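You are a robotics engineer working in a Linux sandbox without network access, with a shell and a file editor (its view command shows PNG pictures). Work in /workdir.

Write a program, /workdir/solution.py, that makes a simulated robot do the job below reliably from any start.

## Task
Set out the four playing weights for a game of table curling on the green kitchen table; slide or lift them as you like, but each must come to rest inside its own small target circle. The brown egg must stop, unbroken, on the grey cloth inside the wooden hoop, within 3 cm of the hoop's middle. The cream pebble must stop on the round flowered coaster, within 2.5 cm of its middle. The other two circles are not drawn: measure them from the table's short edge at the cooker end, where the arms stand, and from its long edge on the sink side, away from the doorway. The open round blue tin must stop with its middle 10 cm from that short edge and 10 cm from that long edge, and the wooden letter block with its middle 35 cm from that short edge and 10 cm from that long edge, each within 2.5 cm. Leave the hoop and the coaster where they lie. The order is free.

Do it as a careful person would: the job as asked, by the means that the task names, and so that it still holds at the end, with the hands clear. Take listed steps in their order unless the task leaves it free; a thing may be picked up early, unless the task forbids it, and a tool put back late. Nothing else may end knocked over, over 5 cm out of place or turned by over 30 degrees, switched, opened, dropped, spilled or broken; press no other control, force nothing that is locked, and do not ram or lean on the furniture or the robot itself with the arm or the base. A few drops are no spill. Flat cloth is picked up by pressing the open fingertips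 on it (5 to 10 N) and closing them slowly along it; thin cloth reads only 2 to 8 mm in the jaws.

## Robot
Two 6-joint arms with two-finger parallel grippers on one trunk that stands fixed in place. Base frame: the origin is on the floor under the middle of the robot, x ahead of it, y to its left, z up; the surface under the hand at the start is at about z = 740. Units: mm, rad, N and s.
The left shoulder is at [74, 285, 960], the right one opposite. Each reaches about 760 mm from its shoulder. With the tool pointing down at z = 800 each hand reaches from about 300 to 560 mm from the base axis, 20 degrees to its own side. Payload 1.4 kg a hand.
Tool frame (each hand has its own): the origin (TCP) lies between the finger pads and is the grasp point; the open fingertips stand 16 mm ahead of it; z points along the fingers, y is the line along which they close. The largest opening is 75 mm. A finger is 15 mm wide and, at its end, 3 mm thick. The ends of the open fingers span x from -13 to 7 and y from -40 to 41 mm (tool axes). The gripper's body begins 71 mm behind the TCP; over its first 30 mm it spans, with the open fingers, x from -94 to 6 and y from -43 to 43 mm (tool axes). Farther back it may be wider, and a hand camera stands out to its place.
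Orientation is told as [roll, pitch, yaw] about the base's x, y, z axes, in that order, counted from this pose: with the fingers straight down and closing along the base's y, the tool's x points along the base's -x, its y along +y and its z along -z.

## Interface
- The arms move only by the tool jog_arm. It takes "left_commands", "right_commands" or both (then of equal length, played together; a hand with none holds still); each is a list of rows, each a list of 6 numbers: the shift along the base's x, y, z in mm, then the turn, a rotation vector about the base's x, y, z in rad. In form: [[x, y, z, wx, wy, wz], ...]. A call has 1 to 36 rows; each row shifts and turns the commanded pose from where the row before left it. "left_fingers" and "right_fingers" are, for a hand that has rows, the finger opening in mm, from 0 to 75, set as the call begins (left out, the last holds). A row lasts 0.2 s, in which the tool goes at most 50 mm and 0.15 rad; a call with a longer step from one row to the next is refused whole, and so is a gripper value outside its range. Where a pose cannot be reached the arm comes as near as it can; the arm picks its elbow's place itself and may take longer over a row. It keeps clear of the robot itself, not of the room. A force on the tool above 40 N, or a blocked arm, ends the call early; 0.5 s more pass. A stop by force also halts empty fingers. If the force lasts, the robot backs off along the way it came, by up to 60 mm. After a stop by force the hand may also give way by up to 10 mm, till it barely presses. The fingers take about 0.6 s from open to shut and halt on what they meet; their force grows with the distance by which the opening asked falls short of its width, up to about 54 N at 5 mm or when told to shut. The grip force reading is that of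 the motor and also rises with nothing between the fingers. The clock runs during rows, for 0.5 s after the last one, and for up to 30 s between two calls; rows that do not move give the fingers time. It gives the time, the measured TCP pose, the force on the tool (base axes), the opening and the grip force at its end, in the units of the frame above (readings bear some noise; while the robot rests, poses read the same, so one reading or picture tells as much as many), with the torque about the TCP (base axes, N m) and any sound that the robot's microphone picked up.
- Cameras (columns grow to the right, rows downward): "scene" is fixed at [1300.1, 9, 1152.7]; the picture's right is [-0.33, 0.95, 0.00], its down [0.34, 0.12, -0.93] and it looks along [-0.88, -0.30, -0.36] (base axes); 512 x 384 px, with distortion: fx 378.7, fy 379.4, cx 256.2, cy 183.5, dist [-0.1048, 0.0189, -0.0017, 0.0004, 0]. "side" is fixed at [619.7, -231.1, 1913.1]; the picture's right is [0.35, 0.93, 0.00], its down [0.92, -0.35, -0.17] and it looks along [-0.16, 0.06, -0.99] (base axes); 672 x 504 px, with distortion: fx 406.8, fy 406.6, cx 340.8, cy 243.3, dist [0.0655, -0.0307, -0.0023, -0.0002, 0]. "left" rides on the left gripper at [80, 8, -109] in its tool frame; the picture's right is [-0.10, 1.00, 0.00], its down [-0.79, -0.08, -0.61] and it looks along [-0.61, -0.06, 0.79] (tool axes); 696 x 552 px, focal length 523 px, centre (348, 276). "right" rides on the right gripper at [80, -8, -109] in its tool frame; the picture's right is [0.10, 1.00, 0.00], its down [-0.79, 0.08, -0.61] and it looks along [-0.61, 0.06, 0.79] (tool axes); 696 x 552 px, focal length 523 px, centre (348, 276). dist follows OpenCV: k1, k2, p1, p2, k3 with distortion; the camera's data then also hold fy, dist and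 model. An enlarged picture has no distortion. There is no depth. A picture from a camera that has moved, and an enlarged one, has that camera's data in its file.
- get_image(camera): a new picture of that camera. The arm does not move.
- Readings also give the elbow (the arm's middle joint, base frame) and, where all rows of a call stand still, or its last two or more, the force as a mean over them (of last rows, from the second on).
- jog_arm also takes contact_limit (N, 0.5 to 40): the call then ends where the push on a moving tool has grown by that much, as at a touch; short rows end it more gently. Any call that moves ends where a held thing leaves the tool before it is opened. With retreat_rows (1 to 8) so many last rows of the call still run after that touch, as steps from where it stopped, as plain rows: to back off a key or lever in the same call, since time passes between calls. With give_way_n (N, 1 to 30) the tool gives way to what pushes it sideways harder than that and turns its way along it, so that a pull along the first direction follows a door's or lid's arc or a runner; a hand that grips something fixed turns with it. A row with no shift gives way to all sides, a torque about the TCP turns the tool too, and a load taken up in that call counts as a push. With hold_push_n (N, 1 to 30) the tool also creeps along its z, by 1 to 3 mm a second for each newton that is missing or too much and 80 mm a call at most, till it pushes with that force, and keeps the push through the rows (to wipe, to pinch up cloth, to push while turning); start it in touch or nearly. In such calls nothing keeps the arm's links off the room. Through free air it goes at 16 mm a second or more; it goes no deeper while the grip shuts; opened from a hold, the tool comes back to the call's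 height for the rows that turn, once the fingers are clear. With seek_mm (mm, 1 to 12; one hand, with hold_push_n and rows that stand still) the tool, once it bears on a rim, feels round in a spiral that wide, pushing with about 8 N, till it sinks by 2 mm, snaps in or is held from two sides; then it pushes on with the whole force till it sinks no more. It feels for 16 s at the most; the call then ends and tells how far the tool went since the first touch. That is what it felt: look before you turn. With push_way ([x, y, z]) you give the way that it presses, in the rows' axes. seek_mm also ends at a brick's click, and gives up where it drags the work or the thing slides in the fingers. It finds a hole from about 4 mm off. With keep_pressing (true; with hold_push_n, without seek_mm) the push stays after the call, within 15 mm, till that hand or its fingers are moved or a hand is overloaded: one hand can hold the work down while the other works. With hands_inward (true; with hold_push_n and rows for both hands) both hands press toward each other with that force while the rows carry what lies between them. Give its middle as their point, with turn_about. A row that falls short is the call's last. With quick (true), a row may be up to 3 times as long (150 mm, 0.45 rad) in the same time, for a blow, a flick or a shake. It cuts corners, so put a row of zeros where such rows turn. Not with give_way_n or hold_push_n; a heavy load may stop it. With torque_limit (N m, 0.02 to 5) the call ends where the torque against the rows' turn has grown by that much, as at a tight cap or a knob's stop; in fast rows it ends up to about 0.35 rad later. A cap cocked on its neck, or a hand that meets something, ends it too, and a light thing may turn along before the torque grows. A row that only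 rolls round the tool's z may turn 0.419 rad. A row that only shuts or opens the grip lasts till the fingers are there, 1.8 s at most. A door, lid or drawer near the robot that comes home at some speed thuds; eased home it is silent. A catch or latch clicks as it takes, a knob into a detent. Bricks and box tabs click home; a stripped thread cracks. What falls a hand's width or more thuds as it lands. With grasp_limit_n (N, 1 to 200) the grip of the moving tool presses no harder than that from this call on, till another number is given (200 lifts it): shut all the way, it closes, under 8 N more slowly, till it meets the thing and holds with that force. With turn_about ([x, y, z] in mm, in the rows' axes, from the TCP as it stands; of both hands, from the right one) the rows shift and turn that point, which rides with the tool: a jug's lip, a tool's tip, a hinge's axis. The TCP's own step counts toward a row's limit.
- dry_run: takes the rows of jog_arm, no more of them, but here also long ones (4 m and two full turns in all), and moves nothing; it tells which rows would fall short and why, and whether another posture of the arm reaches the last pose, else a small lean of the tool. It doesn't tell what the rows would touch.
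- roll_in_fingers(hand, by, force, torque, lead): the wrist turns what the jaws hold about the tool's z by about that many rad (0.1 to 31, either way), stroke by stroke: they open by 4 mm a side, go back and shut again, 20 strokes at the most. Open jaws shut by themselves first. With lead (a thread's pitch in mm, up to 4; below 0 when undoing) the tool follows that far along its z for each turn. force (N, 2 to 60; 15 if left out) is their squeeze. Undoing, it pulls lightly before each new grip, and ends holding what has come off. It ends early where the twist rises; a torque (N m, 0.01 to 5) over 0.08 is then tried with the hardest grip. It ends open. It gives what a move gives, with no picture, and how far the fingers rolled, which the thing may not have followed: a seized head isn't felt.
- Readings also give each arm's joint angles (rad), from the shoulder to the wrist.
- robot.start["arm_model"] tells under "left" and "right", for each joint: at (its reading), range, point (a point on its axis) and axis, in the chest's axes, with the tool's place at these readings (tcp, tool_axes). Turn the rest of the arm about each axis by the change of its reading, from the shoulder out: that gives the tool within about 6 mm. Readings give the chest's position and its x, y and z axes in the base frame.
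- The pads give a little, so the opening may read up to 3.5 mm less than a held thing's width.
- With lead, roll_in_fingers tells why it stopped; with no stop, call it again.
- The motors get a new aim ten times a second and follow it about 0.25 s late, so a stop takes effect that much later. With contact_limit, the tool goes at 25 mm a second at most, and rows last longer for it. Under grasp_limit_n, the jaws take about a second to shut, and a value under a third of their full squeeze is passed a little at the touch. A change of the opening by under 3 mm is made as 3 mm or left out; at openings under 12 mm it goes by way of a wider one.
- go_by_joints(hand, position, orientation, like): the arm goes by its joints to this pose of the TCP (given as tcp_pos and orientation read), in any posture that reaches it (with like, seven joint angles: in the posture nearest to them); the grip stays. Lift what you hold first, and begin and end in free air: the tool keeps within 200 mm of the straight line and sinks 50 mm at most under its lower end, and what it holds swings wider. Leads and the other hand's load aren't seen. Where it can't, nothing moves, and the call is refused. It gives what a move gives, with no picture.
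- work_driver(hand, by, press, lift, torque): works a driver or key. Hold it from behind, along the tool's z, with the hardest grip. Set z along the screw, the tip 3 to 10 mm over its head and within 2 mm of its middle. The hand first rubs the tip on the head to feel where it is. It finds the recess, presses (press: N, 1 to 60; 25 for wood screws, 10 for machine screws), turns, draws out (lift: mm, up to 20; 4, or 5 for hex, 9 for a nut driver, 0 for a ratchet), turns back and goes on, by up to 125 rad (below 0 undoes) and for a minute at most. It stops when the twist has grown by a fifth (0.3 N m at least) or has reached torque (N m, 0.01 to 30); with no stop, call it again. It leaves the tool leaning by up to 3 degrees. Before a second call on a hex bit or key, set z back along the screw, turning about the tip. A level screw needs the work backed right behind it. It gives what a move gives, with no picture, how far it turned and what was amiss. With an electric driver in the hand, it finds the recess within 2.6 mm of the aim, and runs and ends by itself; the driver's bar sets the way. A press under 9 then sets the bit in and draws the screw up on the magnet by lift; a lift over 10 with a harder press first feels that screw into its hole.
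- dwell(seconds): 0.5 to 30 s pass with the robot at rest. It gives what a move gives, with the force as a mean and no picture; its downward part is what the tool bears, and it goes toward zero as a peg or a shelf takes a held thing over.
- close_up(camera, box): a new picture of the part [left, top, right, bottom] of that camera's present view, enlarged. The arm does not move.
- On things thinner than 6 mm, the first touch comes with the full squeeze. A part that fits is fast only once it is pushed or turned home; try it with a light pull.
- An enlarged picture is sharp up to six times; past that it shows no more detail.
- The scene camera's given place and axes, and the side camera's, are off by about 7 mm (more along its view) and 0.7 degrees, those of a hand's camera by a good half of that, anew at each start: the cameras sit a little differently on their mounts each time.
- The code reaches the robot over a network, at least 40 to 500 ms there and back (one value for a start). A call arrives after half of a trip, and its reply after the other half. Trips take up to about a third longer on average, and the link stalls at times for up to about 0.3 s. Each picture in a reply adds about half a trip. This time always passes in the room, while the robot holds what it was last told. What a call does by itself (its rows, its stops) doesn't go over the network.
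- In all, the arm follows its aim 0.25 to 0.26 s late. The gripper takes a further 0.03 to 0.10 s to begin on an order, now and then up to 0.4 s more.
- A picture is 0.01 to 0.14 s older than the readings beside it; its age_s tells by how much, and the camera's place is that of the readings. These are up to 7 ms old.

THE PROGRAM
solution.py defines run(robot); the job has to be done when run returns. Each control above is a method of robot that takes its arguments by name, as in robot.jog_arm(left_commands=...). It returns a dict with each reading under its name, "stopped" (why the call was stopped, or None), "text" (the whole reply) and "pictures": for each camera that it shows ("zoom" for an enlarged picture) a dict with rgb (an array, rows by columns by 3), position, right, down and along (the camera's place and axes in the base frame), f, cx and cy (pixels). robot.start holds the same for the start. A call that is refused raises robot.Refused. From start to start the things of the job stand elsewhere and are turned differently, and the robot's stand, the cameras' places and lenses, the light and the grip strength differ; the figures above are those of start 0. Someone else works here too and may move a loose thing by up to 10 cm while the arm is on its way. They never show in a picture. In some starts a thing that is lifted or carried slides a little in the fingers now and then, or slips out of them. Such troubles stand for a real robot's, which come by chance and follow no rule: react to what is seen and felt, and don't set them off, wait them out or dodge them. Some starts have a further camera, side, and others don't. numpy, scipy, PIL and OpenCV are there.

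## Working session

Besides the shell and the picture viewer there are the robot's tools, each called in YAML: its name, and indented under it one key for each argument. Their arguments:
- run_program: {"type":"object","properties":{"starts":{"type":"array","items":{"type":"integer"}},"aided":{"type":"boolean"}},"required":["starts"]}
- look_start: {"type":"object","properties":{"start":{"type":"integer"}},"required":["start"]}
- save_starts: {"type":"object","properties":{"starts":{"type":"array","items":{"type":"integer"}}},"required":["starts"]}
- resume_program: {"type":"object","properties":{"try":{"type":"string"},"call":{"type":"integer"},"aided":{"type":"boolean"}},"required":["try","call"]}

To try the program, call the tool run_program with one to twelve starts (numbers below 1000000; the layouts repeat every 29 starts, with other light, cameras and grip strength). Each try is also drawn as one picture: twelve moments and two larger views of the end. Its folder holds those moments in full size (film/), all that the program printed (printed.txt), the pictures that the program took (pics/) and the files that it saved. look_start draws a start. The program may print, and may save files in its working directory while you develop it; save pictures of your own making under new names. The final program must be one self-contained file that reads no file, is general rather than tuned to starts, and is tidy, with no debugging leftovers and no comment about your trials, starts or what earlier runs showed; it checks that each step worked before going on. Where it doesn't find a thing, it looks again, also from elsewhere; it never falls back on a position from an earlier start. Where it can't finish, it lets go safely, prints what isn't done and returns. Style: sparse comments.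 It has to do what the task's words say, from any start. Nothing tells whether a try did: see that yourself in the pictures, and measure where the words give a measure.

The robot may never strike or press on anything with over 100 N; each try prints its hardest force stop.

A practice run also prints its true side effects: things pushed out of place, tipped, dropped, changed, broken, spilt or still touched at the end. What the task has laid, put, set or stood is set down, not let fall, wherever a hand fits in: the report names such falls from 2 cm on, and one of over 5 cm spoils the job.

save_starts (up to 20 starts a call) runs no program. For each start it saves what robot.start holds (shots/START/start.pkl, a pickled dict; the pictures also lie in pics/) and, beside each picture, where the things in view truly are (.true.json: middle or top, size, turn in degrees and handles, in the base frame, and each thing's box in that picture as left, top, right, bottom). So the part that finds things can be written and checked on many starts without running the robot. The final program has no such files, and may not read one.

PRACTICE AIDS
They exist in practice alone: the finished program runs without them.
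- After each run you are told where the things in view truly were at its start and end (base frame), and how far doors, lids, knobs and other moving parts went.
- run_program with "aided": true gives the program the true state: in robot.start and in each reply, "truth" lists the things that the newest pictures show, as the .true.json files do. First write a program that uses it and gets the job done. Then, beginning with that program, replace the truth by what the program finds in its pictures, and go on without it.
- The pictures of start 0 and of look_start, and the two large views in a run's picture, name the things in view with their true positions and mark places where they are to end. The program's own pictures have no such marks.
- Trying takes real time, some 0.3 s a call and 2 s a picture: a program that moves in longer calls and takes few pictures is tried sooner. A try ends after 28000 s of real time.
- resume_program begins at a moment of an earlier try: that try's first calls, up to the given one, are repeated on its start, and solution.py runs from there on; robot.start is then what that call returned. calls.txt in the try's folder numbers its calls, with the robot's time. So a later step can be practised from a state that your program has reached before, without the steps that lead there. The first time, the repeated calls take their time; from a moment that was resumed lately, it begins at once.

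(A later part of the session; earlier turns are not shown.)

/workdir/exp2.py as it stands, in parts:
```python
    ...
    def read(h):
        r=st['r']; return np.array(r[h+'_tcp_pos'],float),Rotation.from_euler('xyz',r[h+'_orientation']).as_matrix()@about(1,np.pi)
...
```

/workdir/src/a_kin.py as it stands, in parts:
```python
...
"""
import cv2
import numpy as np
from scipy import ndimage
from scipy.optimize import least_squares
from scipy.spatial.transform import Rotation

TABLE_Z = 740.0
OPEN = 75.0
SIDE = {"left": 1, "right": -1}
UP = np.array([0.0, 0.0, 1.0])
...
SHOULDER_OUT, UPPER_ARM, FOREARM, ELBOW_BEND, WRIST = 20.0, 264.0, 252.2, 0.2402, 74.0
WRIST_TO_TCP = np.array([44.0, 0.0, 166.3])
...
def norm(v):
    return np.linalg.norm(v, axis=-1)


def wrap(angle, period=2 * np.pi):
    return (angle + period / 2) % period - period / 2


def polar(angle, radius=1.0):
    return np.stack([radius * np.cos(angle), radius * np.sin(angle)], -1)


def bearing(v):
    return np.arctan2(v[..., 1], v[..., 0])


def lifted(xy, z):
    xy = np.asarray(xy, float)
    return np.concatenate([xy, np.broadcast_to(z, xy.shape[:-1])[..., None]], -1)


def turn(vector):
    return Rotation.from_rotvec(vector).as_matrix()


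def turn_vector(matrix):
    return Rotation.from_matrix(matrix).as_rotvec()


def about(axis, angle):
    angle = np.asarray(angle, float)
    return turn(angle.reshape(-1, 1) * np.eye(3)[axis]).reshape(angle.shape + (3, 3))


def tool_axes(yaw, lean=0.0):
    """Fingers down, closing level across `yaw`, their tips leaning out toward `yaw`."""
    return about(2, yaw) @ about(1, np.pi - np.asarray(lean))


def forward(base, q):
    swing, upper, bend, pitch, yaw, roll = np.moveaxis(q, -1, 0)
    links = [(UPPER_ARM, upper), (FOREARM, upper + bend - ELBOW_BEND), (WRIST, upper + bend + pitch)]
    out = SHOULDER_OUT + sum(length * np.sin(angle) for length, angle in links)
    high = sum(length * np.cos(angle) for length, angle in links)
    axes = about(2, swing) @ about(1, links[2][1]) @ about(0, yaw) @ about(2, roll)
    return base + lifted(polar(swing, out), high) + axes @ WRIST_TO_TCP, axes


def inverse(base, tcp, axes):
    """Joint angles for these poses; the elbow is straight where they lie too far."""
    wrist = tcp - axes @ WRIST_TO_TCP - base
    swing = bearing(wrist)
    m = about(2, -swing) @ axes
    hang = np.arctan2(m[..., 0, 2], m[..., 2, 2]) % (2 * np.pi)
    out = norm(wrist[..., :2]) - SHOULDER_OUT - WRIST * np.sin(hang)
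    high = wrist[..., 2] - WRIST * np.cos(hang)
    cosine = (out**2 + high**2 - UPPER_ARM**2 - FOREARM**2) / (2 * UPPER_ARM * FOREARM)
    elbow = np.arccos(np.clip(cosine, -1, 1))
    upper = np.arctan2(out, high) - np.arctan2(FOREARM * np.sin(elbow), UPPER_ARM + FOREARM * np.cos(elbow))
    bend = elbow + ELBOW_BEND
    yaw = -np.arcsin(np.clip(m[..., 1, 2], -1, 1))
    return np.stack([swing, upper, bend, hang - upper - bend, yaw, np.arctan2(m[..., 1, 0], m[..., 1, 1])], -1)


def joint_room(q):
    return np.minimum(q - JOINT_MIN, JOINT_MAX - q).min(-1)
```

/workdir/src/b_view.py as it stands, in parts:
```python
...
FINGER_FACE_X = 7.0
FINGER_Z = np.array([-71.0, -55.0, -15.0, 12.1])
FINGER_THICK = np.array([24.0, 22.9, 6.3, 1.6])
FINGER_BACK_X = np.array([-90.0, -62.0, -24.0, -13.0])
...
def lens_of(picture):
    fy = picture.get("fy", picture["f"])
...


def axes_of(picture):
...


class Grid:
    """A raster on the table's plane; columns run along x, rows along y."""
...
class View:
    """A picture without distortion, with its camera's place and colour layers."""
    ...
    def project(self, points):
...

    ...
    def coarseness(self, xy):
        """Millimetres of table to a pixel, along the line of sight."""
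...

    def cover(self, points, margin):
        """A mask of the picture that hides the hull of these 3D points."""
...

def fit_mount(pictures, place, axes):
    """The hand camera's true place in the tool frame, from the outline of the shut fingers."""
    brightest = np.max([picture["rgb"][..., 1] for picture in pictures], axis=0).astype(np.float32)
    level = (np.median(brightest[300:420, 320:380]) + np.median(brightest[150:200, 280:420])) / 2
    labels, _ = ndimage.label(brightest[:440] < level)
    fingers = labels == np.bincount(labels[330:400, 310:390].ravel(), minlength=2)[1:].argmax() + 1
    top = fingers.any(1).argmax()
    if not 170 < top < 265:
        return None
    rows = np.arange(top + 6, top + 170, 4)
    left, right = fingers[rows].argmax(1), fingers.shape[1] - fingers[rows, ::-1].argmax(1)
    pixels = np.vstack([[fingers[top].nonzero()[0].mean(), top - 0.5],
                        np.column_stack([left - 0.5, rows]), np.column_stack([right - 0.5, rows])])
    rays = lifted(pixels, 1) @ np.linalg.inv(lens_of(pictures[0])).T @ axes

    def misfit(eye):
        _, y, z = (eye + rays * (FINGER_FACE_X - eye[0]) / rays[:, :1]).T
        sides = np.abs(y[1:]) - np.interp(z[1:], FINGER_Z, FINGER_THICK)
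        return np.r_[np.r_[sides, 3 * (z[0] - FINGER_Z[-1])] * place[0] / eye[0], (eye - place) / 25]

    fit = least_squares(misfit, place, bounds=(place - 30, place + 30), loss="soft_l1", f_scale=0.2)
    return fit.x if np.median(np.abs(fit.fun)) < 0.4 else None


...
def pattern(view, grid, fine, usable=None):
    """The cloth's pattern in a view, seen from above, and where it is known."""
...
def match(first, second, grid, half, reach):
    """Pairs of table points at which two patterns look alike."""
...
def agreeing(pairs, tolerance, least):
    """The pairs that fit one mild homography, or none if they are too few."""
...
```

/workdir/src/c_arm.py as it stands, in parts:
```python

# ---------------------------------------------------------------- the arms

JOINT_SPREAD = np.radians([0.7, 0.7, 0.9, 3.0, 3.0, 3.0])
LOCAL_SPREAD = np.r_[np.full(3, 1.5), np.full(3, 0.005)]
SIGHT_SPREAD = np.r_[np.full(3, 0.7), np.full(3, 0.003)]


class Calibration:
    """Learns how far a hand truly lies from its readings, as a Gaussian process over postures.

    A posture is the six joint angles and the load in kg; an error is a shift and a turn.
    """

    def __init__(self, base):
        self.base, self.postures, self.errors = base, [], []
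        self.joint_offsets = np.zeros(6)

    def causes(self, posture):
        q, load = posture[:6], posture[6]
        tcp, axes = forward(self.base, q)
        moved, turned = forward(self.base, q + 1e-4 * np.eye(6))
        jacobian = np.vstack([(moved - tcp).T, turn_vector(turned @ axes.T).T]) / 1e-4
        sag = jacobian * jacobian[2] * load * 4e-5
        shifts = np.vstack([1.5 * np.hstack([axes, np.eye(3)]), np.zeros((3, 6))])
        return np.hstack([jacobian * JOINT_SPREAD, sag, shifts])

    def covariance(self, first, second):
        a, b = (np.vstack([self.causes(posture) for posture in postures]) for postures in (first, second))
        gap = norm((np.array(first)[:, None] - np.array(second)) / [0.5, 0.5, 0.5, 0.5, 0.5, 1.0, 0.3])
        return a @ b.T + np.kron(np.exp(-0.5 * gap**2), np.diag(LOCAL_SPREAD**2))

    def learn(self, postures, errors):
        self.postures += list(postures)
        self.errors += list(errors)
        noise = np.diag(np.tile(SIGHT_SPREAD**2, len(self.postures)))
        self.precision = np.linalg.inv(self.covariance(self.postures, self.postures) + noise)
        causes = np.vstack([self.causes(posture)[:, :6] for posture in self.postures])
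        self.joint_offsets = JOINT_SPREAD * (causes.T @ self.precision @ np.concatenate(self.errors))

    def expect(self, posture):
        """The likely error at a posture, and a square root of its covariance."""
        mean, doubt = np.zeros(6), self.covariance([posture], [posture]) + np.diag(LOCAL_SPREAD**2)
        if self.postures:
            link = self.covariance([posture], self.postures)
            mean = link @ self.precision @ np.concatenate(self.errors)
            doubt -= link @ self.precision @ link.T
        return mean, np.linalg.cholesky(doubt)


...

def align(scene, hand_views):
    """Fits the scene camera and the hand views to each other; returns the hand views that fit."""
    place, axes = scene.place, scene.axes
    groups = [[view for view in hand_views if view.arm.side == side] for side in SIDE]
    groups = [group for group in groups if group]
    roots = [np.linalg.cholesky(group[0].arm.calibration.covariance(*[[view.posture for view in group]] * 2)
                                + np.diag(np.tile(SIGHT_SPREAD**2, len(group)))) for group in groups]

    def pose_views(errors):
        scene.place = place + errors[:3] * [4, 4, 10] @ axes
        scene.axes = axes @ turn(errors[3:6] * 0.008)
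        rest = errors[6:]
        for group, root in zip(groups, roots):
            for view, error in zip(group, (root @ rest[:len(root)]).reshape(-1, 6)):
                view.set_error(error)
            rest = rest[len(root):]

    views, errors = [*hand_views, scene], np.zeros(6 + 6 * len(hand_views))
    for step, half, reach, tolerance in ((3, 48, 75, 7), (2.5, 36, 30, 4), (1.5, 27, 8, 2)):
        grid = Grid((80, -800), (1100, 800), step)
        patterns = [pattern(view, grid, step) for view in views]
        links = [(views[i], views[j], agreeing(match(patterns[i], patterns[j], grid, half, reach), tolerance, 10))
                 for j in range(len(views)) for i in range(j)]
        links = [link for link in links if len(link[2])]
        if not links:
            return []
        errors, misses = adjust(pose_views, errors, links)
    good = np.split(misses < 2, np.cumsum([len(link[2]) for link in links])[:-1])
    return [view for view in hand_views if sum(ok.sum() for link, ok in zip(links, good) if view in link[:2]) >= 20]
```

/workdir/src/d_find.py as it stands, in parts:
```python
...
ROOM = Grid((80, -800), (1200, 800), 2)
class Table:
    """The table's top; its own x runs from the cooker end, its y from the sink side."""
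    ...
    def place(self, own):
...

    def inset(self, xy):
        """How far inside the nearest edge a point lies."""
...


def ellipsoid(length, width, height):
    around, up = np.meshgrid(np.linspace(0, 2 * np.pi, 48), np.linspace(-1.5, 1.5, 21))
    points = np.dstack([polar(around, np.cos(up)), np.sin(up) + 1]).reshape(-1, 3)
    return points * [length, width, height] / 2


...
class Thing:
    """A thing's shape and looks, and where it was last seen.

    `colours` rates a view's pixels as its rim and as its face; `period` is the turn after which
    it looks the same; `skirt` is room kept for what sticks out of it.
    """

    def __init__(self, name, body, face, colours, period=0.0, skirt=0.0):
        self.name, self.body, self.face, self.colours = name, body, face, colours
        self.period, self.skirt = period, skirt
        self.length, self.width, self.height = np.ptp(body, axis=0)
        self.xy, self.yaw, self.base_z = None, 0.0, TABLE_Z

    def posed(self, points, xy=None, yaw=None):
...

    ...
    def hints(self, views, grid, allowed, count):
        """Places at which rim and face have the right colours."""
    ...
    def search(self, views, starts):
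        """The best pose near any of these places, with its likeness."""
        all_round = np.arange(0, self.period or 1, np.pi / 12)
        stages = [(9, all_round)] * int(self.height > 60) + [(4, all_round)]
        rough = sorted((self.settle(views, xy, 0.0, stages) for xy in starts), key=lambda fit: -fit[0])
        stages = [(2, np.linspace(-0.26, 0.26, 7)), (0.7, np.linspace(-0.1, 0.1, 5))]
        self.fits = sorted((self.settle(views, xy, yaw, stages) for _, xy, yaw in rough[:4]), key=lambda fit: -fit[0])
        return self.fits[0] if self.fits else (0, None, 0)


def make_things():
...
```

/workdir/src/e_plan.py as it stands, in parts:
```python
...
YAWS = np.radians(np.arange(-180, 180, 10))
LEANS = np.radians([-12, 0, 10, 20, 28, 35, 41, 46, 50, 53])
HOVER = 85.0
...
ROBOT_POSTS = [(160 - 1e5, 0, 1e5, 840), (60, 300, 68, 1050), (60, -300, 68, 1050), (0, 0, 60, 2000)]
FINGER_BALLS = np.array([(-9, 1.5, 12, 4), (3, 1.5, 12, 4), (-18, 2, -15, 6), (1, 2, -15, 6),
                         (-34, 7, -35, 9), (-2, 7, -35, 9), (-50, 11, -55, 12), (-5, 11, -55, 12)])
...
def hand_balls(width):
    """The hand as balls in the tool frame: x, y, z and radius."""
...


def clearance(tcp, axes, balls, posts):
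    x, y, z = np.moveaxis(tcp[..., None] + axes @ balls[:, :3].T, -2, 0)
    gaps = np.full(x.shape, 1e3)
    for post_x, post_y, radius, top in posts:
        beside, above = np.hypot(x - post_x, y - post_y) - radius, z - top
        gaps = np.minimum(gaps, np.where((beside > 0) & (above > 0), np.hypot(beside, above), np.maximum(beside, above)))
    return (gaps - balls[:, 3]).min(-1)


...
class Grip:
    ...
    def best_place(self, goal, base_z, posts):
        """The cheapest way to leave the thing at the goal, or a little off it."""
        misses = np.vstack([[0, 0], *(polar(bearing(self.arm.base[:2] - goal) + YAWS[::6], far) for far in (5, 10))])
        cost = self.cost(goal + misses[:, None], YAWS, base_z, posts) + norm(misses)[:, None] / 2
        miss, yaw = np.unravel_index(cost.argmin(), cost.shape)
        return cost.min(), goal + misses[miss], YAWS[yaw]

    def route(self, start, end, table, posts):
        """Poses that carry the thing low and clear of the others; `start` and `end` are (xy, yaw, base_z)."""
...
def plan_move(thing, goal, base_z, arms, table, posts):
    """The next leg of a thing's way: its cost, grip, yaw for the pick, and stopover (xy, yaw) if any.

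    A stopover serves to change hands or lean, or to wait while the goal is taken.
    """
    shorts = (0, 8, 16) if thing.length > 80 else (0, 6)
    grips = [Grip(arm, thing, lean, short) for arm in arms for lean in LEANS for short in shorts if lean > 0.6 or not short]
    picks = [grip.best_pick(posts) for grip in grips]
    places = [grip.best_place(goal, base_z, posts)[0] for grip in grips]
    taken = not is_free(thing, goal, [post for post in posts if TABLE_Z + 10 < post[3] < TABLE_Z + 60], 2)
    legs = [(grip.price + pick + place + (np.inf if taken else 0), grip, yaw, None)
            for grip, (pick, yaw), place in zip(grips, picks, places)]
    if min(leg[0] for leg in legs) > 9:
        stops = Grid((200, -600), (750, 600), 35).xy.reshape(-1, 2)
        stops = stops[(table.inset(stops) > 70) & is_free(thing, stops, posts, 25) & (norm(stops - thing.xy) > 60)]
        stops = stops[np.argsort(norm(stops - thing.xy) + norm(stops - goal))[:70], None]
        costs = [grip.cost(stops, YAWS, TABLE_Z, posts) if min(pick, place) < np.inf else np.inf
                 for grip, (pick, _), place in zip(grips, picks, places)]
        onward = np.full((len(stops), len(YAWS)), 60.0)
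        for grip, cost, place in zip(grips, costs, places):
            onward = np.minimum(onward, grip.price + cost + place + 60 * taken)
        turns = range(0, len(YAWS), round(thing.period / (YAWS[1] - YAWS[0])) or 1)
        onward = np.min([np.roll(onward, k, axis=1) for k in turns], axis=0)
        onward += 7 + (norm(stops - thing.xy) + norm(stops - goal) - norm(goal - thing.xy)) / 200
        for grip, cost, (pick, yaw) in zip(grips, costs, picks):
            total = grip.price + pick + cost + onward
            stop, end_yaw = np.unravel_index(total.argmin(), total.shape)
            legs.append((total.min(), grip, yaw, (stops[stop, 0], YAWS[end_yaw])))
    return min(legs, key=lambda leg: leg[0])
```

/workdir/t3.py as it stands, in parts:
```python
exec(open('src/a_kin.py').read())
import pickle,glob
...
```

```bash
cd /workdir && df -h . | tail -1 && python - <<'E'
s=open('src/a_kin.py').read()
a=s.index("def forward"); b=s.index("def inverse")
s=s[:a]+'''def skeleton(base, q):
    """The places of the shoulder, the elbow and the two wrist joints."""
    swing, upper, bend, pitch = np.moveaxis(q, -1, 0)[:4]
    links = [(SHOULDER_OUT, np.pi / 2), (UPPER_ARM, upper), (FOREARM, upper + bend - ELBOW_BEND),
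             (WRIST, upper + bend + pitch)]
    return base + np.cumsum([lifted(polar(swing, length * np.sin(a)), length * np.cos(a)) for length, a in links], 0)


def forward(base, q):
    swing, upper, bend, pitch, yaw, roll = np.moveaxis(q, -1, 0)
    axes = about(2, swing) @ about(1, upper + bend + pitch) @ about(0, yaw) @ about(2, roll)
    return skeleton(base, q)[-1] + axes @ WRIST_TO_TCP, axes


'''+s[b:]
s=s.replace("import Rotation","import Rotation, Slerp").replace("import cv2\n","import copy\n\nimport cv2\n")
open('src/a_kin.py','w').write(s)

s=open('src/b_view.py').read()
s=s.replace('''

def fit_mount(''','''
    def without(self, bodies, margin=4):
        """This view with the hulls of some sets of points masked."""
        view = copy.copy(self)
        for points in bodies:
            view.free = view.free & ~self.cover(points, margin)
        return view

    def mask_balls(self, balls):
        for ball in balls:
            depth = (ball[:3] - self.place) @ self.axes[2]
            if depth > ball[3]:
                middle = self.project(ball[:3]).astype(int).tolist()
                cv2.circle(self.free, middle, int(ball[3] * self.lens[0, 0] / depth), 0, -1)


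class SceneCamera:
    """The fixed camera; enlarged pictures of the part that matters are laid into its view."""

    def __init__(self, robot):
        self.robot, picture = robot, robot.start["pictures"]["scene"]
        self.place, self.axes = np.array(picture["position"], float), axes_of(picture)
        self.lens, self.distortion = lens_of(picture), np.array(picture.get("dist", np.zeros(5)), float)
        self.size = np.array(picture["rgb"].shape[1::-1])

    def pixels(self, points):
        """Where points appear in the raw picture, and whether they lie within it."""
        rays = (points - self.place) @ self.axes.T
        rays[:, 2] = np.maximum(rays[:, 2], 0.8 * norm(rays[:, :2]))
        pixels = cv2.projectPoints(rays, np.zeros(3), np.zeros(3), self.lens, self.distortion)[0][:, 0]
        return pixels.clip(0, self.size - 1).astype(int), ((pixels >= 0) & (pixels < self.size)).all(1)

    def green_points(self):
        """Points at table height that look like the cloth."""
        points = lifted(Grid((150, -800), (1100, 800), 10).xy.reshape(-1, 2), TABLE_Z)
        pixels, within = self.pixels(points)
        rgb = self.robot.get_image(camera="scene")["pictures"]["scene"]["rgb"]
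        red, green, blue = rgb[pixels[:, 1], pixels[:, 0]].T
        return points[within & (green > 0.93 * red) & (blue < 0.78 * green) & (green > 60)]

    def view(self, points, scale=2.5):
        lens = np.array([[scale, 0, (scale - 1) / 2], [0, scale, (scale - 1) / 2], [0, 0, 1]]) @ self.lens
        size = tuple(int(n * scale) for n in self.size)
        source = cv2.initUndistortRectifyMap(self.lens, self.distortion, None, lens, size, cv2.CV_32FC2)[0]
        whole = self.robot.get_image(camera="scene")["pictures"]["scene"]["rgb"]
        rgb = cv2.remap(whole, source, None, cv2.INTER_LINEAR)
        free = cv2.remap(np.ones(whole.shape[:2], np.uint8), source, None, cv2.INTER_NEAREST)
        low, high = np.percentile(self.pixels(np.vstack([points, points + 50 * UP]))[0], [0.3, 99.7], axis=0)
        tile = np.array([208, 156])
        counts = np.ceil((high - low) / tile).clip(1).astype(int)
        first = ((low + high - counts * tile) / 2).astype(int)
        for index in np.ndindex(*counts):
            corner = (first + tile * index).clip(0, self.size - tile)
            zoom = self.robot.close_up(camera="scene", box=np.r_[corner, corner + tile].tolist())["pictures"]["zoom"]
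            inlay = lens @ np.linalg.inv(lens_of(zoom))
            cv2.warpAffine(zoom["rgb"], inlay[:2], size, rgb, borderMode=cv2.BORDER_TRANSPARENT)
        return View(rgb, lens, self.place, self.axes, free)


def fit_mount(''')
s=s.replace("""    if not 170 < top < 265:
        return None""","""    if not 160 < top < 265:
        return place""").replace("< 0.4 else None","< 0.4 else place")
open('src/b_view.py','w').write(s)

s=open('src/e_plan.py').read()
s=s.replace("for far in (5, 10))","for far in (5, 10, 15))").replace("+ norm(misses)[:, None] / 2","+ (norm(misses)[:, None] / 3)**1.7").replace("(0, 8, 16) if","(0, 8, 16, 23) if")
a=s.index("FINGER_BALLS ="); b=s.index("def clearance")
balls=s[a:b]; s=s[:a]+"\n\n"+s[b:]
open('src/e_plan.py','w').write(s)

s=open('src/c_arm.py').read()
al=s[s.index("def align"):]
open('src/c_arm.py','w').write('''

# ---------------------------------------------------------------- the arms

JOINT_SPREAD = np.radians([0.7, 0.7, 0.9, 3.0, 3.0, 3.0])
MAP_SPREAD = np.array([8.0, 8.0, 1.0])
LOCAL_SPREAD = np.r_[np.full(3, 1.5), np.full(3, 0.005)]
SIGHT_SPREAD = np.r_[np.full(3, 0.7), np.full(3, 0.003)]
'''+balls+'''class Calibration:
    """Learns how far a hand truly lies from its readings, as a Gaussian process over postures.

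    A posture is the six joint angles and the load in kg; an error is a shift and a turn.
    """

    def __init__(self, base):
        self.base, self.postures, self.errors = base, np.empty((0, 7)), np.empty(0)
        self.joint_offsets, self.map_shift = np.zeros(6), np.zeros(3)

    def causes(self, postures):
        """Errors made by joint offsets, sag, small shifts and (last four) the map's own place and scale."""
        rows = []
        for *q, load in postures:
            tcp, axes = forward(self.base, np.array(q))
            moved, turned = forward(self.base, q + 1e-4 * np.eye(6))
            jacobian = np.vstack([(moved - tcp).T, turn_vector(turned @ axes.T).T]) / 1e-4
            shifts = np.column_stack([1.5 * axes, 1.5 * np.eye(3), np.diag(MAP_SPREAD), (tcp - [400, 0, 650]) / 150])
            rows.append(np.hstack([jacobian * JOINT_SPREAD, jacobian * jacobian[2] * load * 4e-5,
                                   np.vstack([shifts, 0 * shifts])]))
        return np.vstack(rows)

    @staticmethod
    def local(first, second):
        gap = norm((np.array(first)[:, None] - np.array(second)) / [0.5, 0.5, 0.5, 0.5, 0.5, 1.0, 0.3])
        return np.kron(np.exp(-0.5 * gap**2), np.diag(LOCAL_SPREAD**2))

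    def covariance(self, postures, causes):
        return causes @ causes.T + self.local(postures, postures) + np.diag(np.tile(SIGHT_SPREAD**2, len(postures)))

    def learn(self, posture, error):
        self.postures, self.errors = np.vstack([self.postures, posture]), np.r_[self.errors, error]
        self.known_causes = self.causes(self.postures)
        self.precision = np.linalg.inv(self.covariance(self.postures, self.known_causes))
        strengths = self.known_causes.T @ self.precision @ self.errors
        self.joint_offsets, self.map_shift = JOINT_SPREAD * strengths[:6], MAP_SPREAD * strengths[-4:-1]

    def expect(self, posture):
        """The likely error at a posture, and a square root of its covariance."""
        causes = self.causes([posture])
        mean, doubt = np.zeros(6), self.covariance([posture], causes) + np.diag(LOCAL_SPREAD**2)
        if len(self.postures):
            link = causes @ self.known_causes.T + self.local([posture], self.postures)
            mean = link @ self.precision @ self.errors
            doubt -= link @ self.precision @ link.T
        return mean, np.linalg.cholesky(doubt)


class Arm:
    """One arm. `tcp` and `axes` are its readings; its moves are given in true places."""

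    def __init__(self, robot, side):
        self.robot, self.side, self.load = robot, side, 0.0
        self.base = np.array([60.0, 300.0 * SIDE[side], 960.0])
        self.calibration = Calibration(self.base)
        self.note(robot.start)
        picture = robot.start["pictures"][side]
        self.eye_axes = axes_of(picture) @ self.axes
        self.eye = self.stated_eye = (picture["position"] - self.tcp) @ self.axes

    def note(self, reply):
        self.tcp = np.array(reply[f"{self.side}_tcp_pos"], float)
        self.axes = Rotation.from_euler("xyz", reply[f"{self.side}_orientation"]).as_matrix() @ tool_axes(0.0)
        self.width = reply[f"{self.side}_grip_width"]

    def joints(self):
        return inverse(self.base, self.tcp, self.axes)

    def joints_for(self, tcp, axes):
        return inverse(self.base, tcp - self.calibration.map_shift, axes) - self.calibration.joint_offsets

    def pose(self):
        error = self.calibration.expect(np.r_[self.joints(), self.load])[0]
        return self.tcp + error[:3], turn(error[3:]) @ self.axes

    def readings_for(self, tcp, axes):
        error = self.calibration.expect(np.r_[self.joints_for(tcp, axes), self.load])[0]
        return tcp - error[:3], turn(-error[3:]) @ axes

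    def balls(self):
        """The arm's bulk as balls in the room."""
        tcp, axes = self.pose()
        hand, joints = hand_balls(self.width), skeleton(self.base, self.joints())
        links = np.linspace(joints[:-1], joints[1:], 7).reshape(-1, 3)
        return np.vstack([lifted(links, 58), lifted(tcp + hand[:, :3] @ axes.T, hand[:, 3] + 12)])

    def shoot(self):
        """A hand picture with the arm's state at that moment."""
        picture = self.robot.get_image(camera=self.side)["pictures"][self.side]
        self.axes = axes_of(picture).T @ self.eye_axes
        self.tcp = picture["position"] - self.axes @ self.stated_eye
        return picture, copy.copy(self)

    def jog(self, rows, fingers=None, **options):
        """Plays rows; tells whether they all ran."""
        if fingers is not None:
            options[f"{self.side}_fingers"] = fingers
        for first in range(0, len(rows), 36):
            reply = self.robot.jog_arm(**{f"{self.side}_commands": rows[first:first + 36].tolist()}, **options)
            self.note(reply)
            if reply["stopped"] or "out of reach" in reply["text"]:
                return False
        return True

    def set_fingers(self, width, squeeze=20.0):
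        self.jog(np.zeros((2, 6)), width, grasp_limit_n=squeeze)

    def follow(self, readings, pace, fingers=None, **options):
        """Passes smoothly through poses given as readings, at up to `pace` mm a row."""
        tcp, axes = map(np.array, zip((self.tcp, self.axes), *readings))

        def steps(tcp, axes):
            return np.hstack([np.diff(tcp, axis=0), turn_vector(axes[1:] @ axes[:-1].swapaxes(1, 2))])

        shift, spin = np.split(steps(tcp, axes), 2, axis=1)
        clock = np.r_[0, np.maximum(norm(shift) / pace, norm(spin) / min(0.14, pace / 200) + 1e-3).cumsum()]
        t = np.linspace(0, 1, int(1.3 * clock[-1]) + 2)
        times = (0.4 * t + 0.6 * t * t * (3 - 2 * t)).clip(0, 1) * clock[-1]
        tcp = np.column_stack([np.interp(times, clock, column) for column in tcp.T])
        return self.jog(steps(tcp, Slerp(clock, Rotation.from_matrix(axes))(times).as_matrix()), fingers, **options)

    def settle(self, tcp, axes, pace, tolerance, tries=4, **options):
        """Goes straight to a pose and makes up for the soft joints.

        Returns what is left of the way: ahead, sideways and up, as is the tolerance.
        """
        target = self.readings_for(tcp, axes)
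        frame = about(2, bearing(axes[:, 1]) - np.pi / 2)
        for _ in range(tries):
            if (np.abs((target[0] - self.tcp) @ frame) < tolerance).all() or not self.follow([target], pace, **options):
                break
        return (target[0] - self.tcp) @ frame


class HandView(View):
    """A hand camera's picture, with the gripper masked."""

    def __init__(self, arm, picture, state):
        self.arm, self.state, self.posture = arm, state, np.r_[state.joints(), state.load]
        self.lens, self.free = lens_of(picture), np.ones(picture["rgb"].shape[:2], np.uint8)
        self.place, self.axes = arm.eye, arm.eye_axes
        free = self.free.copy()
        free[int(self.project(np.array([(FINGER_FACE_X, y, -64.0) for y in (-40, 40)]))[:, 1].min()):] = 0
        for sign in (-1, 1):
            corners = np.array([[(x, sign * (state.width / 2 + y), z) for x in (FINGER_FACE_X, back) for y in (0, thick)]
                                for z, thick, back in zip(FINGER_Z, FINGER_THICK, FINGER_BACK_X)])
            for section in range(len(corners) - 1):
                free &= ~self.cover(corners[section:section + 2].reshape(-1, 3), 7)
        super().__init__(picture["rgb"], self.lens, self.place, self.axes, free)
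        self.set_error(arm.calibration.expect(self.posture)[0])

    def set_error(self, error):
        self.error, tool = error, turn(error[3:]) @ self.state.axes
        self.place, self.axes = self.state.tcp + error[:3] + tool @ self.arm.eye, self.arm.eye_axes @ tool.T


'''+al.replace('''    roots = [np.linalg.cholesky(group[0].arm.calibration.covariance(*[[view.posture for view in group]] * 2)
                                + np.diag(np.tile(SIGHT_SPREAD**2, len(group)))) for group in groups]
''','''    roots = []
    for group in groups:
        calibration, postures = group[0].arm.calibration, [view.posture for view in group]
        roots.append(np.linalg.cholesky(calibration.covariance(postures, calibration.causes(postures)[:, :-4])))
'''))

s=open('src/d_find.py').read()
s=s.replace('''

def ellipsoid(''','''

class ClothMap:
    """The cloth's pattern, to which new hand views are fitted."""

    def __init__(self, views, table):
        corners = table.place(table.size * [[0, 0], [0, 1], [1, 0], [1, 1]])
        self.levels = []
        for step, half, reach, tolerance in ((2.5, 30, 30, 4), (1.5, 21, 8, 2)):
            grid = Grid(corners.min(0) - 40, corners.max(0) + 40, step)
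            on_table, total, weight = table.inset(grid.xy) > 4, 0.0, 0.0
            for view in views:
                values, known = pattern(view, grid, step, on_table)
                trust = known / np.maximum(view.coarseness(grid.xy), 1)**2
                total, weight = total + trust * values, weight + trust
            merged = (total / (weight + 1e-9)).astype(np.float32), (weight > 0).astype(np.float32)
            self.levels.append((grid, on_table, merged, half, reach, tolerance))

    def fit(self, view):
        """Corrects the view's pose; tells whether the pattern was recognised."""
        mean, root = view.arm.calibration.expect(view.posture)
        errors, recognised = np.zeros(6), False
        for grid, on_table, merged, half, reach, tolerance in self.levels:
            pairs = agreeing(match(pattern(view, grid, grid.step, on_table), merged, grid, half, reach), tolerance, 8)
            recognised = False
            if len(pairs):
                errors, misses = adjust(lambda e: view.set_error(mean + root @ e), errors, [(view, None, pairs)])
                recognised = (misses < 1.5).sum() >= 8 and norm(errors) < 12
        if not recognised:
            view.set_error(mean)
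        return recognised


def ellipsoid(''',1)
s=s.replace("def __init__(self, name, body, face, colours, period=0.0, skirt=0.0):","def __init__(self, name, body, face, colours, enough, period=0.0, skirt=0.0):")
s=s.replace("self.period, self.skirt = period, skirt","self.enough, self.period, self.skirt = enough, period, skirt")
s=s.replace("as its face; `period` is the turn after which\n    it looks","as its face; `enough` is the likeness at which it\n    counts as found; `period` is the turn after which it looks")
for k,v in dict(bowl=.15,mug=.24,hoop=.3,coaster=.15,tin=.17,egg=.42,block=.18,pebble=.38).items():
    s=s.replace(f"), {k}_colours",f"), {k}_colours, {v}")
s=s.replace("""        self.fits = sorted((self.settle(views, xy, yaw, stages) for _, xy, yaw in rough[:4]), key=lambda fit: -fit[0])
        return self.fits[0] if self.fits else (0, None, 0)""","""        fits = [self.settle(views, xy, yaw, stages) for _, xy, yaw in rough[:4]]
        return max(fits, key=lambda fit: fit[0], default=(0.0, None, 0.0))""")
open('src/d_find.py','w').write(s)
E
cat > src/f_job.py <<'E'


# ---------------------------------------------------------------- the job

SQUEEZE = {"pebble": 45.0, "egg": 7.5, "tin": 16.0, "block": 20.0}
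MASS = {"pebble": 0.3, "egg": 0.06, "tin": 0.06, "block": 0.03}
MATS = {"pebble": "coaster", "egg": "hoop"}
MAT_TOP = TABLE_Z + 4
CIRCLES = {"tin": (100, 100), "block": (350, 100)}
EDGE_ALLOWANCE = np.array([5.0, 7.0])
WELL_PLACED = 13.0


class Job:
    def __init__(self, robot):
        self.arms = [Arm(robot, side) for side in SIDE]
        self.scene, self.things = SceneCamera(robot), make_things()
        self.table = self.cloth = None
        self.tries = dict.fromkeys(SQUEEZE, 0)
        self.leeway = dict.fromkeys(SQUEEZE, WELL_PLACED)

    def known(self, *but):
        return [thing for thing in self.things.values() if thing.xy is not None and thing.name not in but]

    def posts(self, name=None):
        """What a hand must keep clear of while it deals with this thing."""
        return ROBOT_POSTS + [post for thing in self.known(name, MATS.get(name)) for post in thing.posts()]

    def goal(self, name):
        if name in MATS:
            return self.things[MATS[name]].xy, MAT_TOP
        return self.table.place(CIRCLES[name] - EDGE_ALLOWANCE), TABLE_Z

    def miss(self, name):
        xy, goal = self.things[name].xy, self.goal(name)[0]
        return np.inf if xy is None or goal is None else norm(xy - goal)

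    # ---- moving the empty hand

    def travel(self, arm, tcp, axes, fingers):
        """Swings the hand over everything on the table to a pose."""
        posts = self.posts() + [(0, 0, 1e5, TABLE_Z + 45)]
        t = np.linspace(0, 1, 21)[1:, None]
        for _ in range(3):
            start, paths = arm.joints(), []
            line = start + t * (inverse(arm.base, *arm.readings_for(tcp, axes)) - start)
            for rise in (0.0, 0.08, 0.16, 0.3):
                path = forward(arm.base, line - rise * np.sqrt(4 * t * (1 - t)) * np.eye(6)[1])
                paths.append((np.minimum(clearance(*path, hand_balls(OPEN), posts), 35).mean() - 4 * rise, path))
            if arm.follow(zip(*max(paths, key=lambda option: option[0])[1]), 45, fingers):
                break
        return norm(arm.pose()[0] - tcp) < 30

    def park(self, arm):
        yaw = 0.75 * SIDE[arm.side]
        tcp = lifted(arm.base[:2] + polar(yaw, 250), 980.0)
        if norm(arm.tcp - tcp) > 60:
            self.travel(arm, tcp, tool_axes(yaw), None)

    def visit(self, arm, tcp, axes, fingers):
        self.park(self.arms[1 - self.arms.index(arm)])
        return self.travel(arm, tcp, axes, fingers)

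    def face(self, arm, spot, roll, distance):
        """Brings the hand's camera to bear on a spot of the table; tells whether that worked."""
        axes = tool_axes(bearing(spot - arm.base[:2]) + roll, LEANS[1:])
        tcp = lifted(spot, TABLE_Z) - axes @ [30 - 0.42 * distance, 0, distance]
        possible = ((joint_room(arm.joints_for(tcp, axes)) > 0.08) & (tcp[:, 2] > TABLE_Z + 125)
                    & (clearance(tcp, axes, hand_balls(0), self.posts()) > 15))
        return possible.any() and self.visit(arm, tcp[possible][0], axes[possible][0], 0)

    # ---- looking

    def look(self, arm, held=None):
        """A hand view fitted to the cloth; the arm learns from it."""
        view = HandView(arm, *arm.shoot())
        if held:
            view = view.without([held.posed(held.body)], 25)
        bare = view.without([thing.posed(thing.body) for thing in self.known()], 12)
        if self.cloth.fit(bare):
            arm.calibration.learn(bare.posture, bare.error)
            view.set_error(arm.calibration.expect(view.posture)[0])
        return view

    def overview(self):
        around = polar(YAWS[::9], 110)
        spots_seen = [thing.xy + around for thing in self.known("mug", "bowl")]
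        return self.scene_view(lifted(np.vstack(spots_seen + [self.table.place([250, 250]) + around]), TABLE_Z))

    def scene_view(self, points):
        view = self.scene.view(points)
        view.mask_balls(np.vstack([arm.balls() for arm in self.arms]))
        return view

    def locate(self, thing, views, radius=np.inf, ignore_under=0.0):
        """Finds a thing at its last place, or else within `radius` of it; tells whether it was found."""
        partner = {**MATS, **{mat: name for name, mat in MATS.items()}}.get(thing.name)
        if thing.height < 10:
            views = [view.without([other.posed(other.body) for other in self.known("hoop", "coaster")]) for view in views]
        likeness, xy, yaw = thing.search(views, [] if thing.xy is None else [thing.xy])
        if likeness < thing.enough * 1.15 and radius:
            allowed = self.table.inset(ROOM.xy) > 0.25 * thing.width
            if thing.xy is not None:
                allowed &= norm(ROOM.xy - thing.xy) < radius
            for other in self.known(thing.name, partner, "mug"):
                allowed &= norm(ROOM.xy - other.xy) > other.width / 2
            other = thing.search(views, thing.hints(views, ROOM, allowed, 16 if thing.name in ("pebble", "mug") else 5))
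            if other[0] > 1.15 * likeness:
                likeness, xy, yaw = other
        if likeness < thing.enough:
            return False
        if thing.xy is None or norm(xy - thing.xy) > ignore_under:
            thing.xy, thing.yaw = xy, thing.yaw + wrap(yaw - thing.yaw, thing.period or 1e-9)
        if thing.name in MATS:
            thing.base_z = MAT_TOP if self.miss(thing.name) < self.things[partner].width / 2 else TABLE_Z
        return True

    def scan(self, arm, middle):
        """Pictures all round a point above the table, and two of its far part."""
        way = middle - arm.base[:2]
        hub = lifted(arm.base[:2] + polar(bearing(way), np.clip(norm(way), 300, 380)), 950.0)
        shots = []
        for roll in np.linspace(1.85, -1.85, 5) * SIDE[arm.side]:
            self.visit(arm, hub, tool_axes(bearing(way) + roll), 0)
            shots.append(arm.shoot())
        for swing in np.array([-0.15, 0.3]) * SIDE[arm.side]:
            if self.face(arm, arm.base[:2] + polar(bearing(way) + swing, 590), 0.0, 230):
                shots.append(arm.shoot())
        arm.eye = fit_mount([picture for picture, _ in shots], arm.eye, arm.eye_axes)
        return [HandView(arm, *shot) for shot in shots]

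    def survey(self):
        """Maps the cloth, measures the table and finds the things; tells whether the table was made out."""
        for arm in self.arms:
            self.park(arm)
        green = self.scene.green_points()
        if (norm(green[:, :2]) < 750).sum() < 100:
            green = lifted(Grid((200, -400), (750, 400), 50).xy.reshape(-1, 2), TABLE_Z)
        middle = green[norm(green[:, :2]) < 750, :2].mean(0)
        scene, taken = self.scene_view(green), []
        for spread in (90, 280, -60):
            for arm in self.arms:
                taken += self.scan(arm, middle + [0, spread * SIDE[arm.side]])
            scene.place, scene.axes = self.scene.place, self.scene.axes
            fitted = align(scene, taken)
            if all(sum(view.arm is arm for view in fitted) >= 3 for arm in self.arms):
                self.table = Table([scene, *fitted])
                if self.table.certainty > 6:
                    break
        else:
            return False
        self.scene.place, self.scene.axes = scene.place, scene.axes
        for view in fitted:
            view.arm.calibration.learn(view.posture, view.error)
        views = [scene, *fitted]
        for thing in self.things.values():
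            if self.locate(thing, views) and thing.name == "bowl":
                views = [view.without([thing.posed(thing.body * [1, 1, 1.3])]) for view in views]
            for view in views:
                view.cache.clear()
        bodies = [thing.posed(thing.body) for thing in self.known()]
        self.cloth = ClothMap([view.without(bodies, 8) for view in views], self.table)
        return True

    def seek(self, thing):
        """Looks for a thing from above, first where it last was and then all over the table."""
        spots_to_see = self.table.place([(130, 150), (130, 450), (420, 450), (420, 150), (280, 300)])
        if thing.xy is not None:
            spots_to_see = [thing.xy, *sorted(spots_to_see, key=lambda spot: norm(spot - thing.xy))]
        for spot in spots_to_see:
            arm = min(self.arms, key=lambda arm: abs(norm(spot - arm.base[:2]) - 380))
            views = []
            for roll in (0.0, 0.9, -0.9):
                if self.face(arm, spot, roll, 190):
                    views += [self.look(arm)] if views else [self.overview(), self.look(arm)]
                    if self.locate(thing, views, np.inf if len(views) > 2 else 0):
                        return True
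        thing.xy = None
        return False

    # ---- moving a weight

    def withdraw(self, grip):
        """Opens the fingers and draws the hand back."""
        grip.arm.set_fingers(OPEN)
        grip.arm.load = 0.0
        tcp, axes = grip.arm.pose()
        back = -tool_axes(bearing(axes[:, 1]) - np.pi / 2, 0.75 * grip.lean)[:, 2]
        way = max(HOVER - (tcp[2] - TABLE_Z - 25) / back[2], 0)
        grip.arm.settle(tcp + way * back, axes, 20, 20)

    def line_up(self, grip, yaw):
        """Brings the open fingers to just above the thing; returns their yaw, or None if it isn't there."""
        arm, thing = grip.arm, grip.thing
        planned, skew = (thing.xy, thing.yaw), yaw - thing.yaw
        if not self.visit(arm, *grip.pose(thing.xy, yaw, thing.base_z, HOVER), OPEN):
            return None
        just_above = (thing.height - grip.level + 26 - grip.pad[2]) / np.cos(0.75 * grip.lean)
        tolerance = np.array([4, min((OPEN - thing.width) / 7, 3), 5])
        for _ in range(5):
            view = self.look(arm)
            if not (self.locate(thing, [view], 140) or self.locate(thing, [view, self.overview()], 140)):
                self.withdraw(grip)
                self.seek(thing)
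                return None
            if norm(thing.xy - planned[0]) > 20 or abs(thing.yaw - planned[1]) > 0.45:
                break
            pose = grip.pose(thing.xy, thing.yaw + skew, thing.base_z, just_above)
            if (np.abs(arm.settle(*pose, 0, 0, tries=0)) < 1.5 * tolerance).all():
                return thing.yaw + skew
            arm.settle(*pose, 15, tolerance)
        self.withdraw(grip)
        return None

    def take(self, grip, yaw):
        """Lowers the fingers round the thing and shuts them; tells whether it is held."""
        arm, thing = grip.arm, grip.thing
        left = arm.settle(*grip.pose(thing.xy, yaw, thing.base_z), 8, (4, 3, 2), tries=3)
        if left[2] > -6 and abs(left[0]) < 10:
            arm.set_fingers(0, SQUEEZE[thing.name])
            if self.holds(grip):
                arm.load = MASS[thing.name]
                return True
        return False

    @staticmethod
    def holds(grip):
        return 0.7 * grip.thing.width < grip.arm.width < min(grip.thing.length + 12, OPEN - 3)

    def carry(self, grip, start, end):
        """Carries the held thing to just above `end`; tells whether it is still held."""
        arm, thing = grip.arm, grip.thing
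        _, tcp, axes = grip.route(start, end, self.table, self.posts(thing.name))
        arm.settle(tcp[0], axes[0], 10, (8, 8, 4))
        legs = int(norm(np.diff(tcp, axis=0)).sum() // 130) + 1
        for leg in np.array_split(np.arange(1, len(tcp)), legs):
            if self.holds(grip):
                arm.follow([arm.readings_for(tcp[i], axes[i]) for i in leg], 22)
        tcp, axes = arm.pose()
        yaw = bearing(axes[:, 1]) - np.pi / 2
        pad = tcp + axes @ grip.pad
        thing.xy, thing.yaw = pad[:2] + polar(yaw, grip.short), thing.yaw + yaw - start[1]
        thing.base_z = pad[2] - grip.level
        return yaw

    def deliver(self, grip, yaw, stopover):
        """Carries the held thing to its goal or stopover and lowers it till it rests."""
        arm, thing = grip.arm, grip.thing
        start = end = (thing.xy, yaw, thing.base_z)
        overview = self.overview()
        for other in self.known(thing.name, "bowl"):
            self.locate(other, [overview], 130, ignore_under=15)
        for _ in range(3):
            goal, base_z = self.goal(thing.name)
            cost, *spot = grip.best_place(goal, base_z, self.posts(thing.name))
            if not stopover and cost == np.inf:
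                break
            end = (*stopover, TABLE_Z) if stopover else (*spot, base_z)
            yaw = self.carry(grip, start, end)
            if not self.holds(grip):
                return
            view = self.look(arm, thing)
            if stopover:
                break
            if thing.name in MATS:
                mat = self.things[MATS[thing.name]]
                self.locate(mat, [view], 0, 6) or self.locate(mat, [view, self.overview()], 130, 6)
            self.leeway[thing.name] = min(max(WELL_PLACED + self.tries[thing.name], norm(end[0] - goal) + 7), 21)
            if norm(self.goal(thing.name)[0] - goal) < 1 and norm(thing.xy - end[0]) < 25:
                break
            start = (thing.xy, yaw, end[2])
        arm.settle(*grip.pose(end[0], end[1], end[2] + 12), 10, (3, 3, 6))
        if self.holds(grip):
            arm.settle(*grip.pose(end[0], end[1], end[2] - 3), 4, (6, 6, 2), tries=3)
        thing.xy = end[0]

    def shift(self, grip, yaw, stopover):
        """One go at moving a weight, ending with a look at where it now lies."""
        thing = grip.thing
        yaw = self.line_up(grip, yaw)
        if yaw is None:
            return
        if self.take(grip, yaw):
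            self.deliver(grip, yaw, stopover)
        self.withdraw(grip)
        thing.base_z = self.goal(thing.name)[1] if self.miss(thing.name) < 45 else TABLE_Z
        view = self.look(grip.arm)
        if not (self.locate(thing, [view], 140) or self.seek(thing)):
            return
        if thing.name in MATS and not stopover:
            self.locate(self.things[MATS[thing.name]], [view], 0, 6)

    def pending(self):
        return [name for name in SQUEEZE if self.miss(name) > self.leeway[name]]

    def next_leg(self):
        legs = []
        for name in self.pending():
            if self.miss(name) < np.inf and self.tries[name] < 9:
                legs.append(plan_move(self.things[name], *self.goal(name), self.arms, self.table, self.posts(name)))
                if legs[-1][0] < 45 and self.tries[name] < 4:
                    return legs[-1]
        return min((leg for leg in legs if leg[0] < np.inf), key=lambda leg: leg[0], default=None)

    def inspect(self):
        """With the hands clear, makes sure that everything still lies where it was left."""
        for arm in self.arms:
            self.park(arm)
        overview = self.overview()
        for thing in self.known("mug", "bowl"):
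            before = thing.xy
            if not self.locate(thing, [overview], 0, ignore_under=10) or thing.xy is not before:
                if thing.name in SQUEEZE or thing.name == "hoop":
                    self.seek(thing)

    def work(self):
        if not self.survey():
            return
        for _ in range(3):
            for name in (*MATS.values(), *SQUEEZE):
                if self.things[name].xy is None:
                    self.seek(self.things[name])
            while leg := self.next_leg():
                self.shift(*leg[1:])
                self.tries[leg[1].thing.name] += 1
            self.inspect()
            if not self.pending():
                break


def run(robot):
    job = Job(robot)
    job.work()
    for arm in job.arms:
        job.park(arm)
    if job.cloth is None:
        print("Not done: the table's edges could not be made out, so nothing was moved.")
        return
    for name in job.pending():
        miss = job.miss(name)
        print(f"Not done: the {name}", "or its goal was not found." if miss == np.inf else f"is {miss:.0f} mm off its mark.")
E
cat > dev.py <<'E'


# ================================================================ DEV HOOKS (not in the final program)
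import pickle, time, functools, traceback
np.set_printoptions(precision=1, suppress=True, linewidth=170)
NAMES=dict(egg='egg',pebble='pebble',block='alphabet block',tin='tin of silver polish',coaster='cork coaster',hoop='darning hoop',mug='mug',bowl='cereal bowl')
D=dict(T={},job=None,t=0,log=[],views=[],last={})
def say(*a): D['log'].append(f"{D['t']:6.1f} "+' '.join(str(x) for x in a))
def tpos(t): return np.array(t.get('centre',t.get('top')),float)
def true_own(name):
    T=D['T']
    if NAMES[name] not in T or 'kitchen table' not in T: return None
    t=T['kitchen table']; R=about(2,np.radians(t['yaw'])); return ((tpos(T[NAMES[name]])-tpos(t))@R)[:2]*[1,-1]+[427.5,308.5]
class Spy:
    def __init__(s,r): s.r=r; s.start=r.start; s.Refused=r.Refused; s.take(r.start)
    def take(s,rep):
        for t in rep.get('truth') or []:
            o=D['T'].get(t['name'])
            if o and norm(tpos(o)-tpos(t))>4: say('   TRUTH',t['name'],tpos(o),'->',tpos(t),'tilt',t.get('tilt'))
            D['T'][t['name']]=t
        D['t']=rep.get('time',D['t'])
    def __getattr__(s,n):
        def call(**k):
            rep=getattr(s.r,n)(**k); s.take(rep)
            if n=='jog_arm':
                h='left' if 'left_commands' in k else 'right'; rows=np.array(k[h+'_commands']); p=np.array(rep[h+'_tcp_pos'])
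                say('      jog',h[0],len(rows),rows[:,:3].sum(0),'went',p-D['last'].get(h,p),'F',rep[h+'_ft_force'],'w',rep[h+'_grip_width'],rep[h+'_gripper_force'],k.get(h+'_fingers',''))
                D['last'][h]=p
                odd={a:b for a,b in rep.items() if not a.startswith(('left_','right_','chest','time','text','truth','pictures')) and b and 'joints allow' not in a}
                if odd: say('   ODD',odd)
            return rep
        return call
def hook(cls,name):
    def deco(f):
        old=getattr(cls,name); setattr(cls,name,lambda *a,**k:f(old,*a,**k))
    return deco
def vid(v):
    if 'id' not in v.__dict__ and id(v.rgb) not in D.setdefault('ids',{}):
        D['ids'][id(v.rgb)]=len(D['views']); D['views'].append(dict(rgb=v.rgb,lens=v.lens,place=v.place,axes=v.axes,free=np.packbits(v.free),uses=[]))
    return D['ids'][id(v.rgb)]
@hook(Thing,'search')
def _(old,s,views,starts):
    r=old(s,views,starts); D.setdefault('sc',[]).append(round(float(r[0]),2)); return r
@hook(Job,'locate')
def _(old,s,th,views,*a,**k):
    D['sc']=[]; b=th.xy; t=time.process_time(); r=old(s,th,views,*a,**k); tr=true_own(th.name); ids=[vid(v) for v in views]
    D.setdefault('locs',[]).append((th.name,ids,b,th.xy,th.yaw,th.base_z,r,tr))
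    e='' if tr is None or th.xy is None else (th.xy-s.table.corner)@s.table.axes.T-tr
    say('   locate',th.name,'OK' if r else 'FAIL',D['sc'],'views',ids if len(ids)<6 else len(ids),'moved',None if b is None else th.xy-b,'err',e,'yaw %.0f'%np.degrees(th.yaw),'%.1fs'%(time.process_time()-t)); return r
@hook(ClothMap,'fit')
def _(old,s,v):
    e=v.error; D['adj']=[]; r=old(s,v); say('   fit',r,D['adj'],(v.error-e)[:3],np.degrees((v.error-e)[3:])); return r
_adjust=adjust
def adjust(p,s,l):
    e,m=_adjust(p,s,l); D.setdefault('adj',[]).append((int((m<1.5).sum()),len(m),round(float(norm(e)),1))); return e,m
@hook(Job,'survey')
def _(old,s):
    D['job']=s; r=old(s); say('SURVEY',r,D['adj'],s.table and (s.table.size,round(s.table.certainty)),[(len(a.calibration.postures),a.eye,np.degrees(a.calibration.joint_offsets)) for a in s.arms],'cpu %.0f'%time.process_time()); return r
@hook(Job,'shift')
def _(old,s,g,yaw,stop):
    say('SHIFT',g.thing.name,g.arm.side,'lean %.0f'%np.degrees(g.lean),'short',g.short,'yaw %.0f'%np.degrees(yaw),g.thing.xy,'->',stop or s.goal(g.thing.name)[0])
    old(s,g,yaw,stop); say('DONE',g.thing.name,'miss %.1f'%s.miss(g.thing.name))
@hook(Job,'take')
def _(old,s,g,yaw):
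    r=old(s,g,yaw); say('  TAKE',r,'width',g.arm.width,'left',g.pose(g.thing.xy,yaw,g.thing.base_z)[0]-g.arm.pose()[0]); return r
@hook(Grip,'route')
def _(old,s,a,b,*r):
    o=old(s,a,b,*r); say('  ROUTE cost %.1f'%o[0],'height %.0f'%(o[1][0,2]-s.pose(*a)[0][2]),'length %.0f'%norm(np.diff(o[1],axis=0)).sum()); return o
@hook(Job,'seek')
def _(old,s,th):
    say('SEEK',th.name); r=old(s,th); say('SEEK',th.name,r); return r
@hook(Job,'inspect')
def _(old,s):
    say('INSPECT'); return old(s)
_run=run
def run(robot):
    try: _run(Spy(robot))
    except Exception: traceback.print_exc(); print(traceback.format_exc()[-900:])
    j=D['job']; L=D['log']
    open('trace.txt','w').write('\n'.join(L)+'\n')
    for v in D['views']: v['rgb']=cv2.imencode('.jpg',v['rgb'],[cv2.IMWRITE_JPEG_QUALITY,97,cv2.IMWRITE_JPEG_SAMPLING_FACTOR,cv2.IMWRITE_JPEG_SAMPLING_FACTOR_444])[1]
    pickle.dump(dict(views=D['views'],locs=D.get('locs'),table=j.table and j.table.__dict__),open('views.pkl','wb'))
    print('tries',list(j.tries.values()),'seeks',sum('SEEK' in l for l in L)//2,'fails',sum('FAIL' in l for l in L),'odd',sum('ODD' in l for l in L),'miss',[round(float(j.miss(n)),0) for n in SQUEEZE],'cpu %.0f'%time.process_time())
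E
cat > build.sh <<'E'
#!/bin/bash
cd /workdir; cat src/[a-f]_*.py > solution.py; [ "$1" = dev ] && cat dev.py >> solution.py; python -c "import solution"; rm -rf __pycache__; wc -l solution.py
E
chmod +x build.sh; ./build.sh dev
```

```text
/dev/vda        252G  2.2G   79G   3% /
1399 solution.py
```

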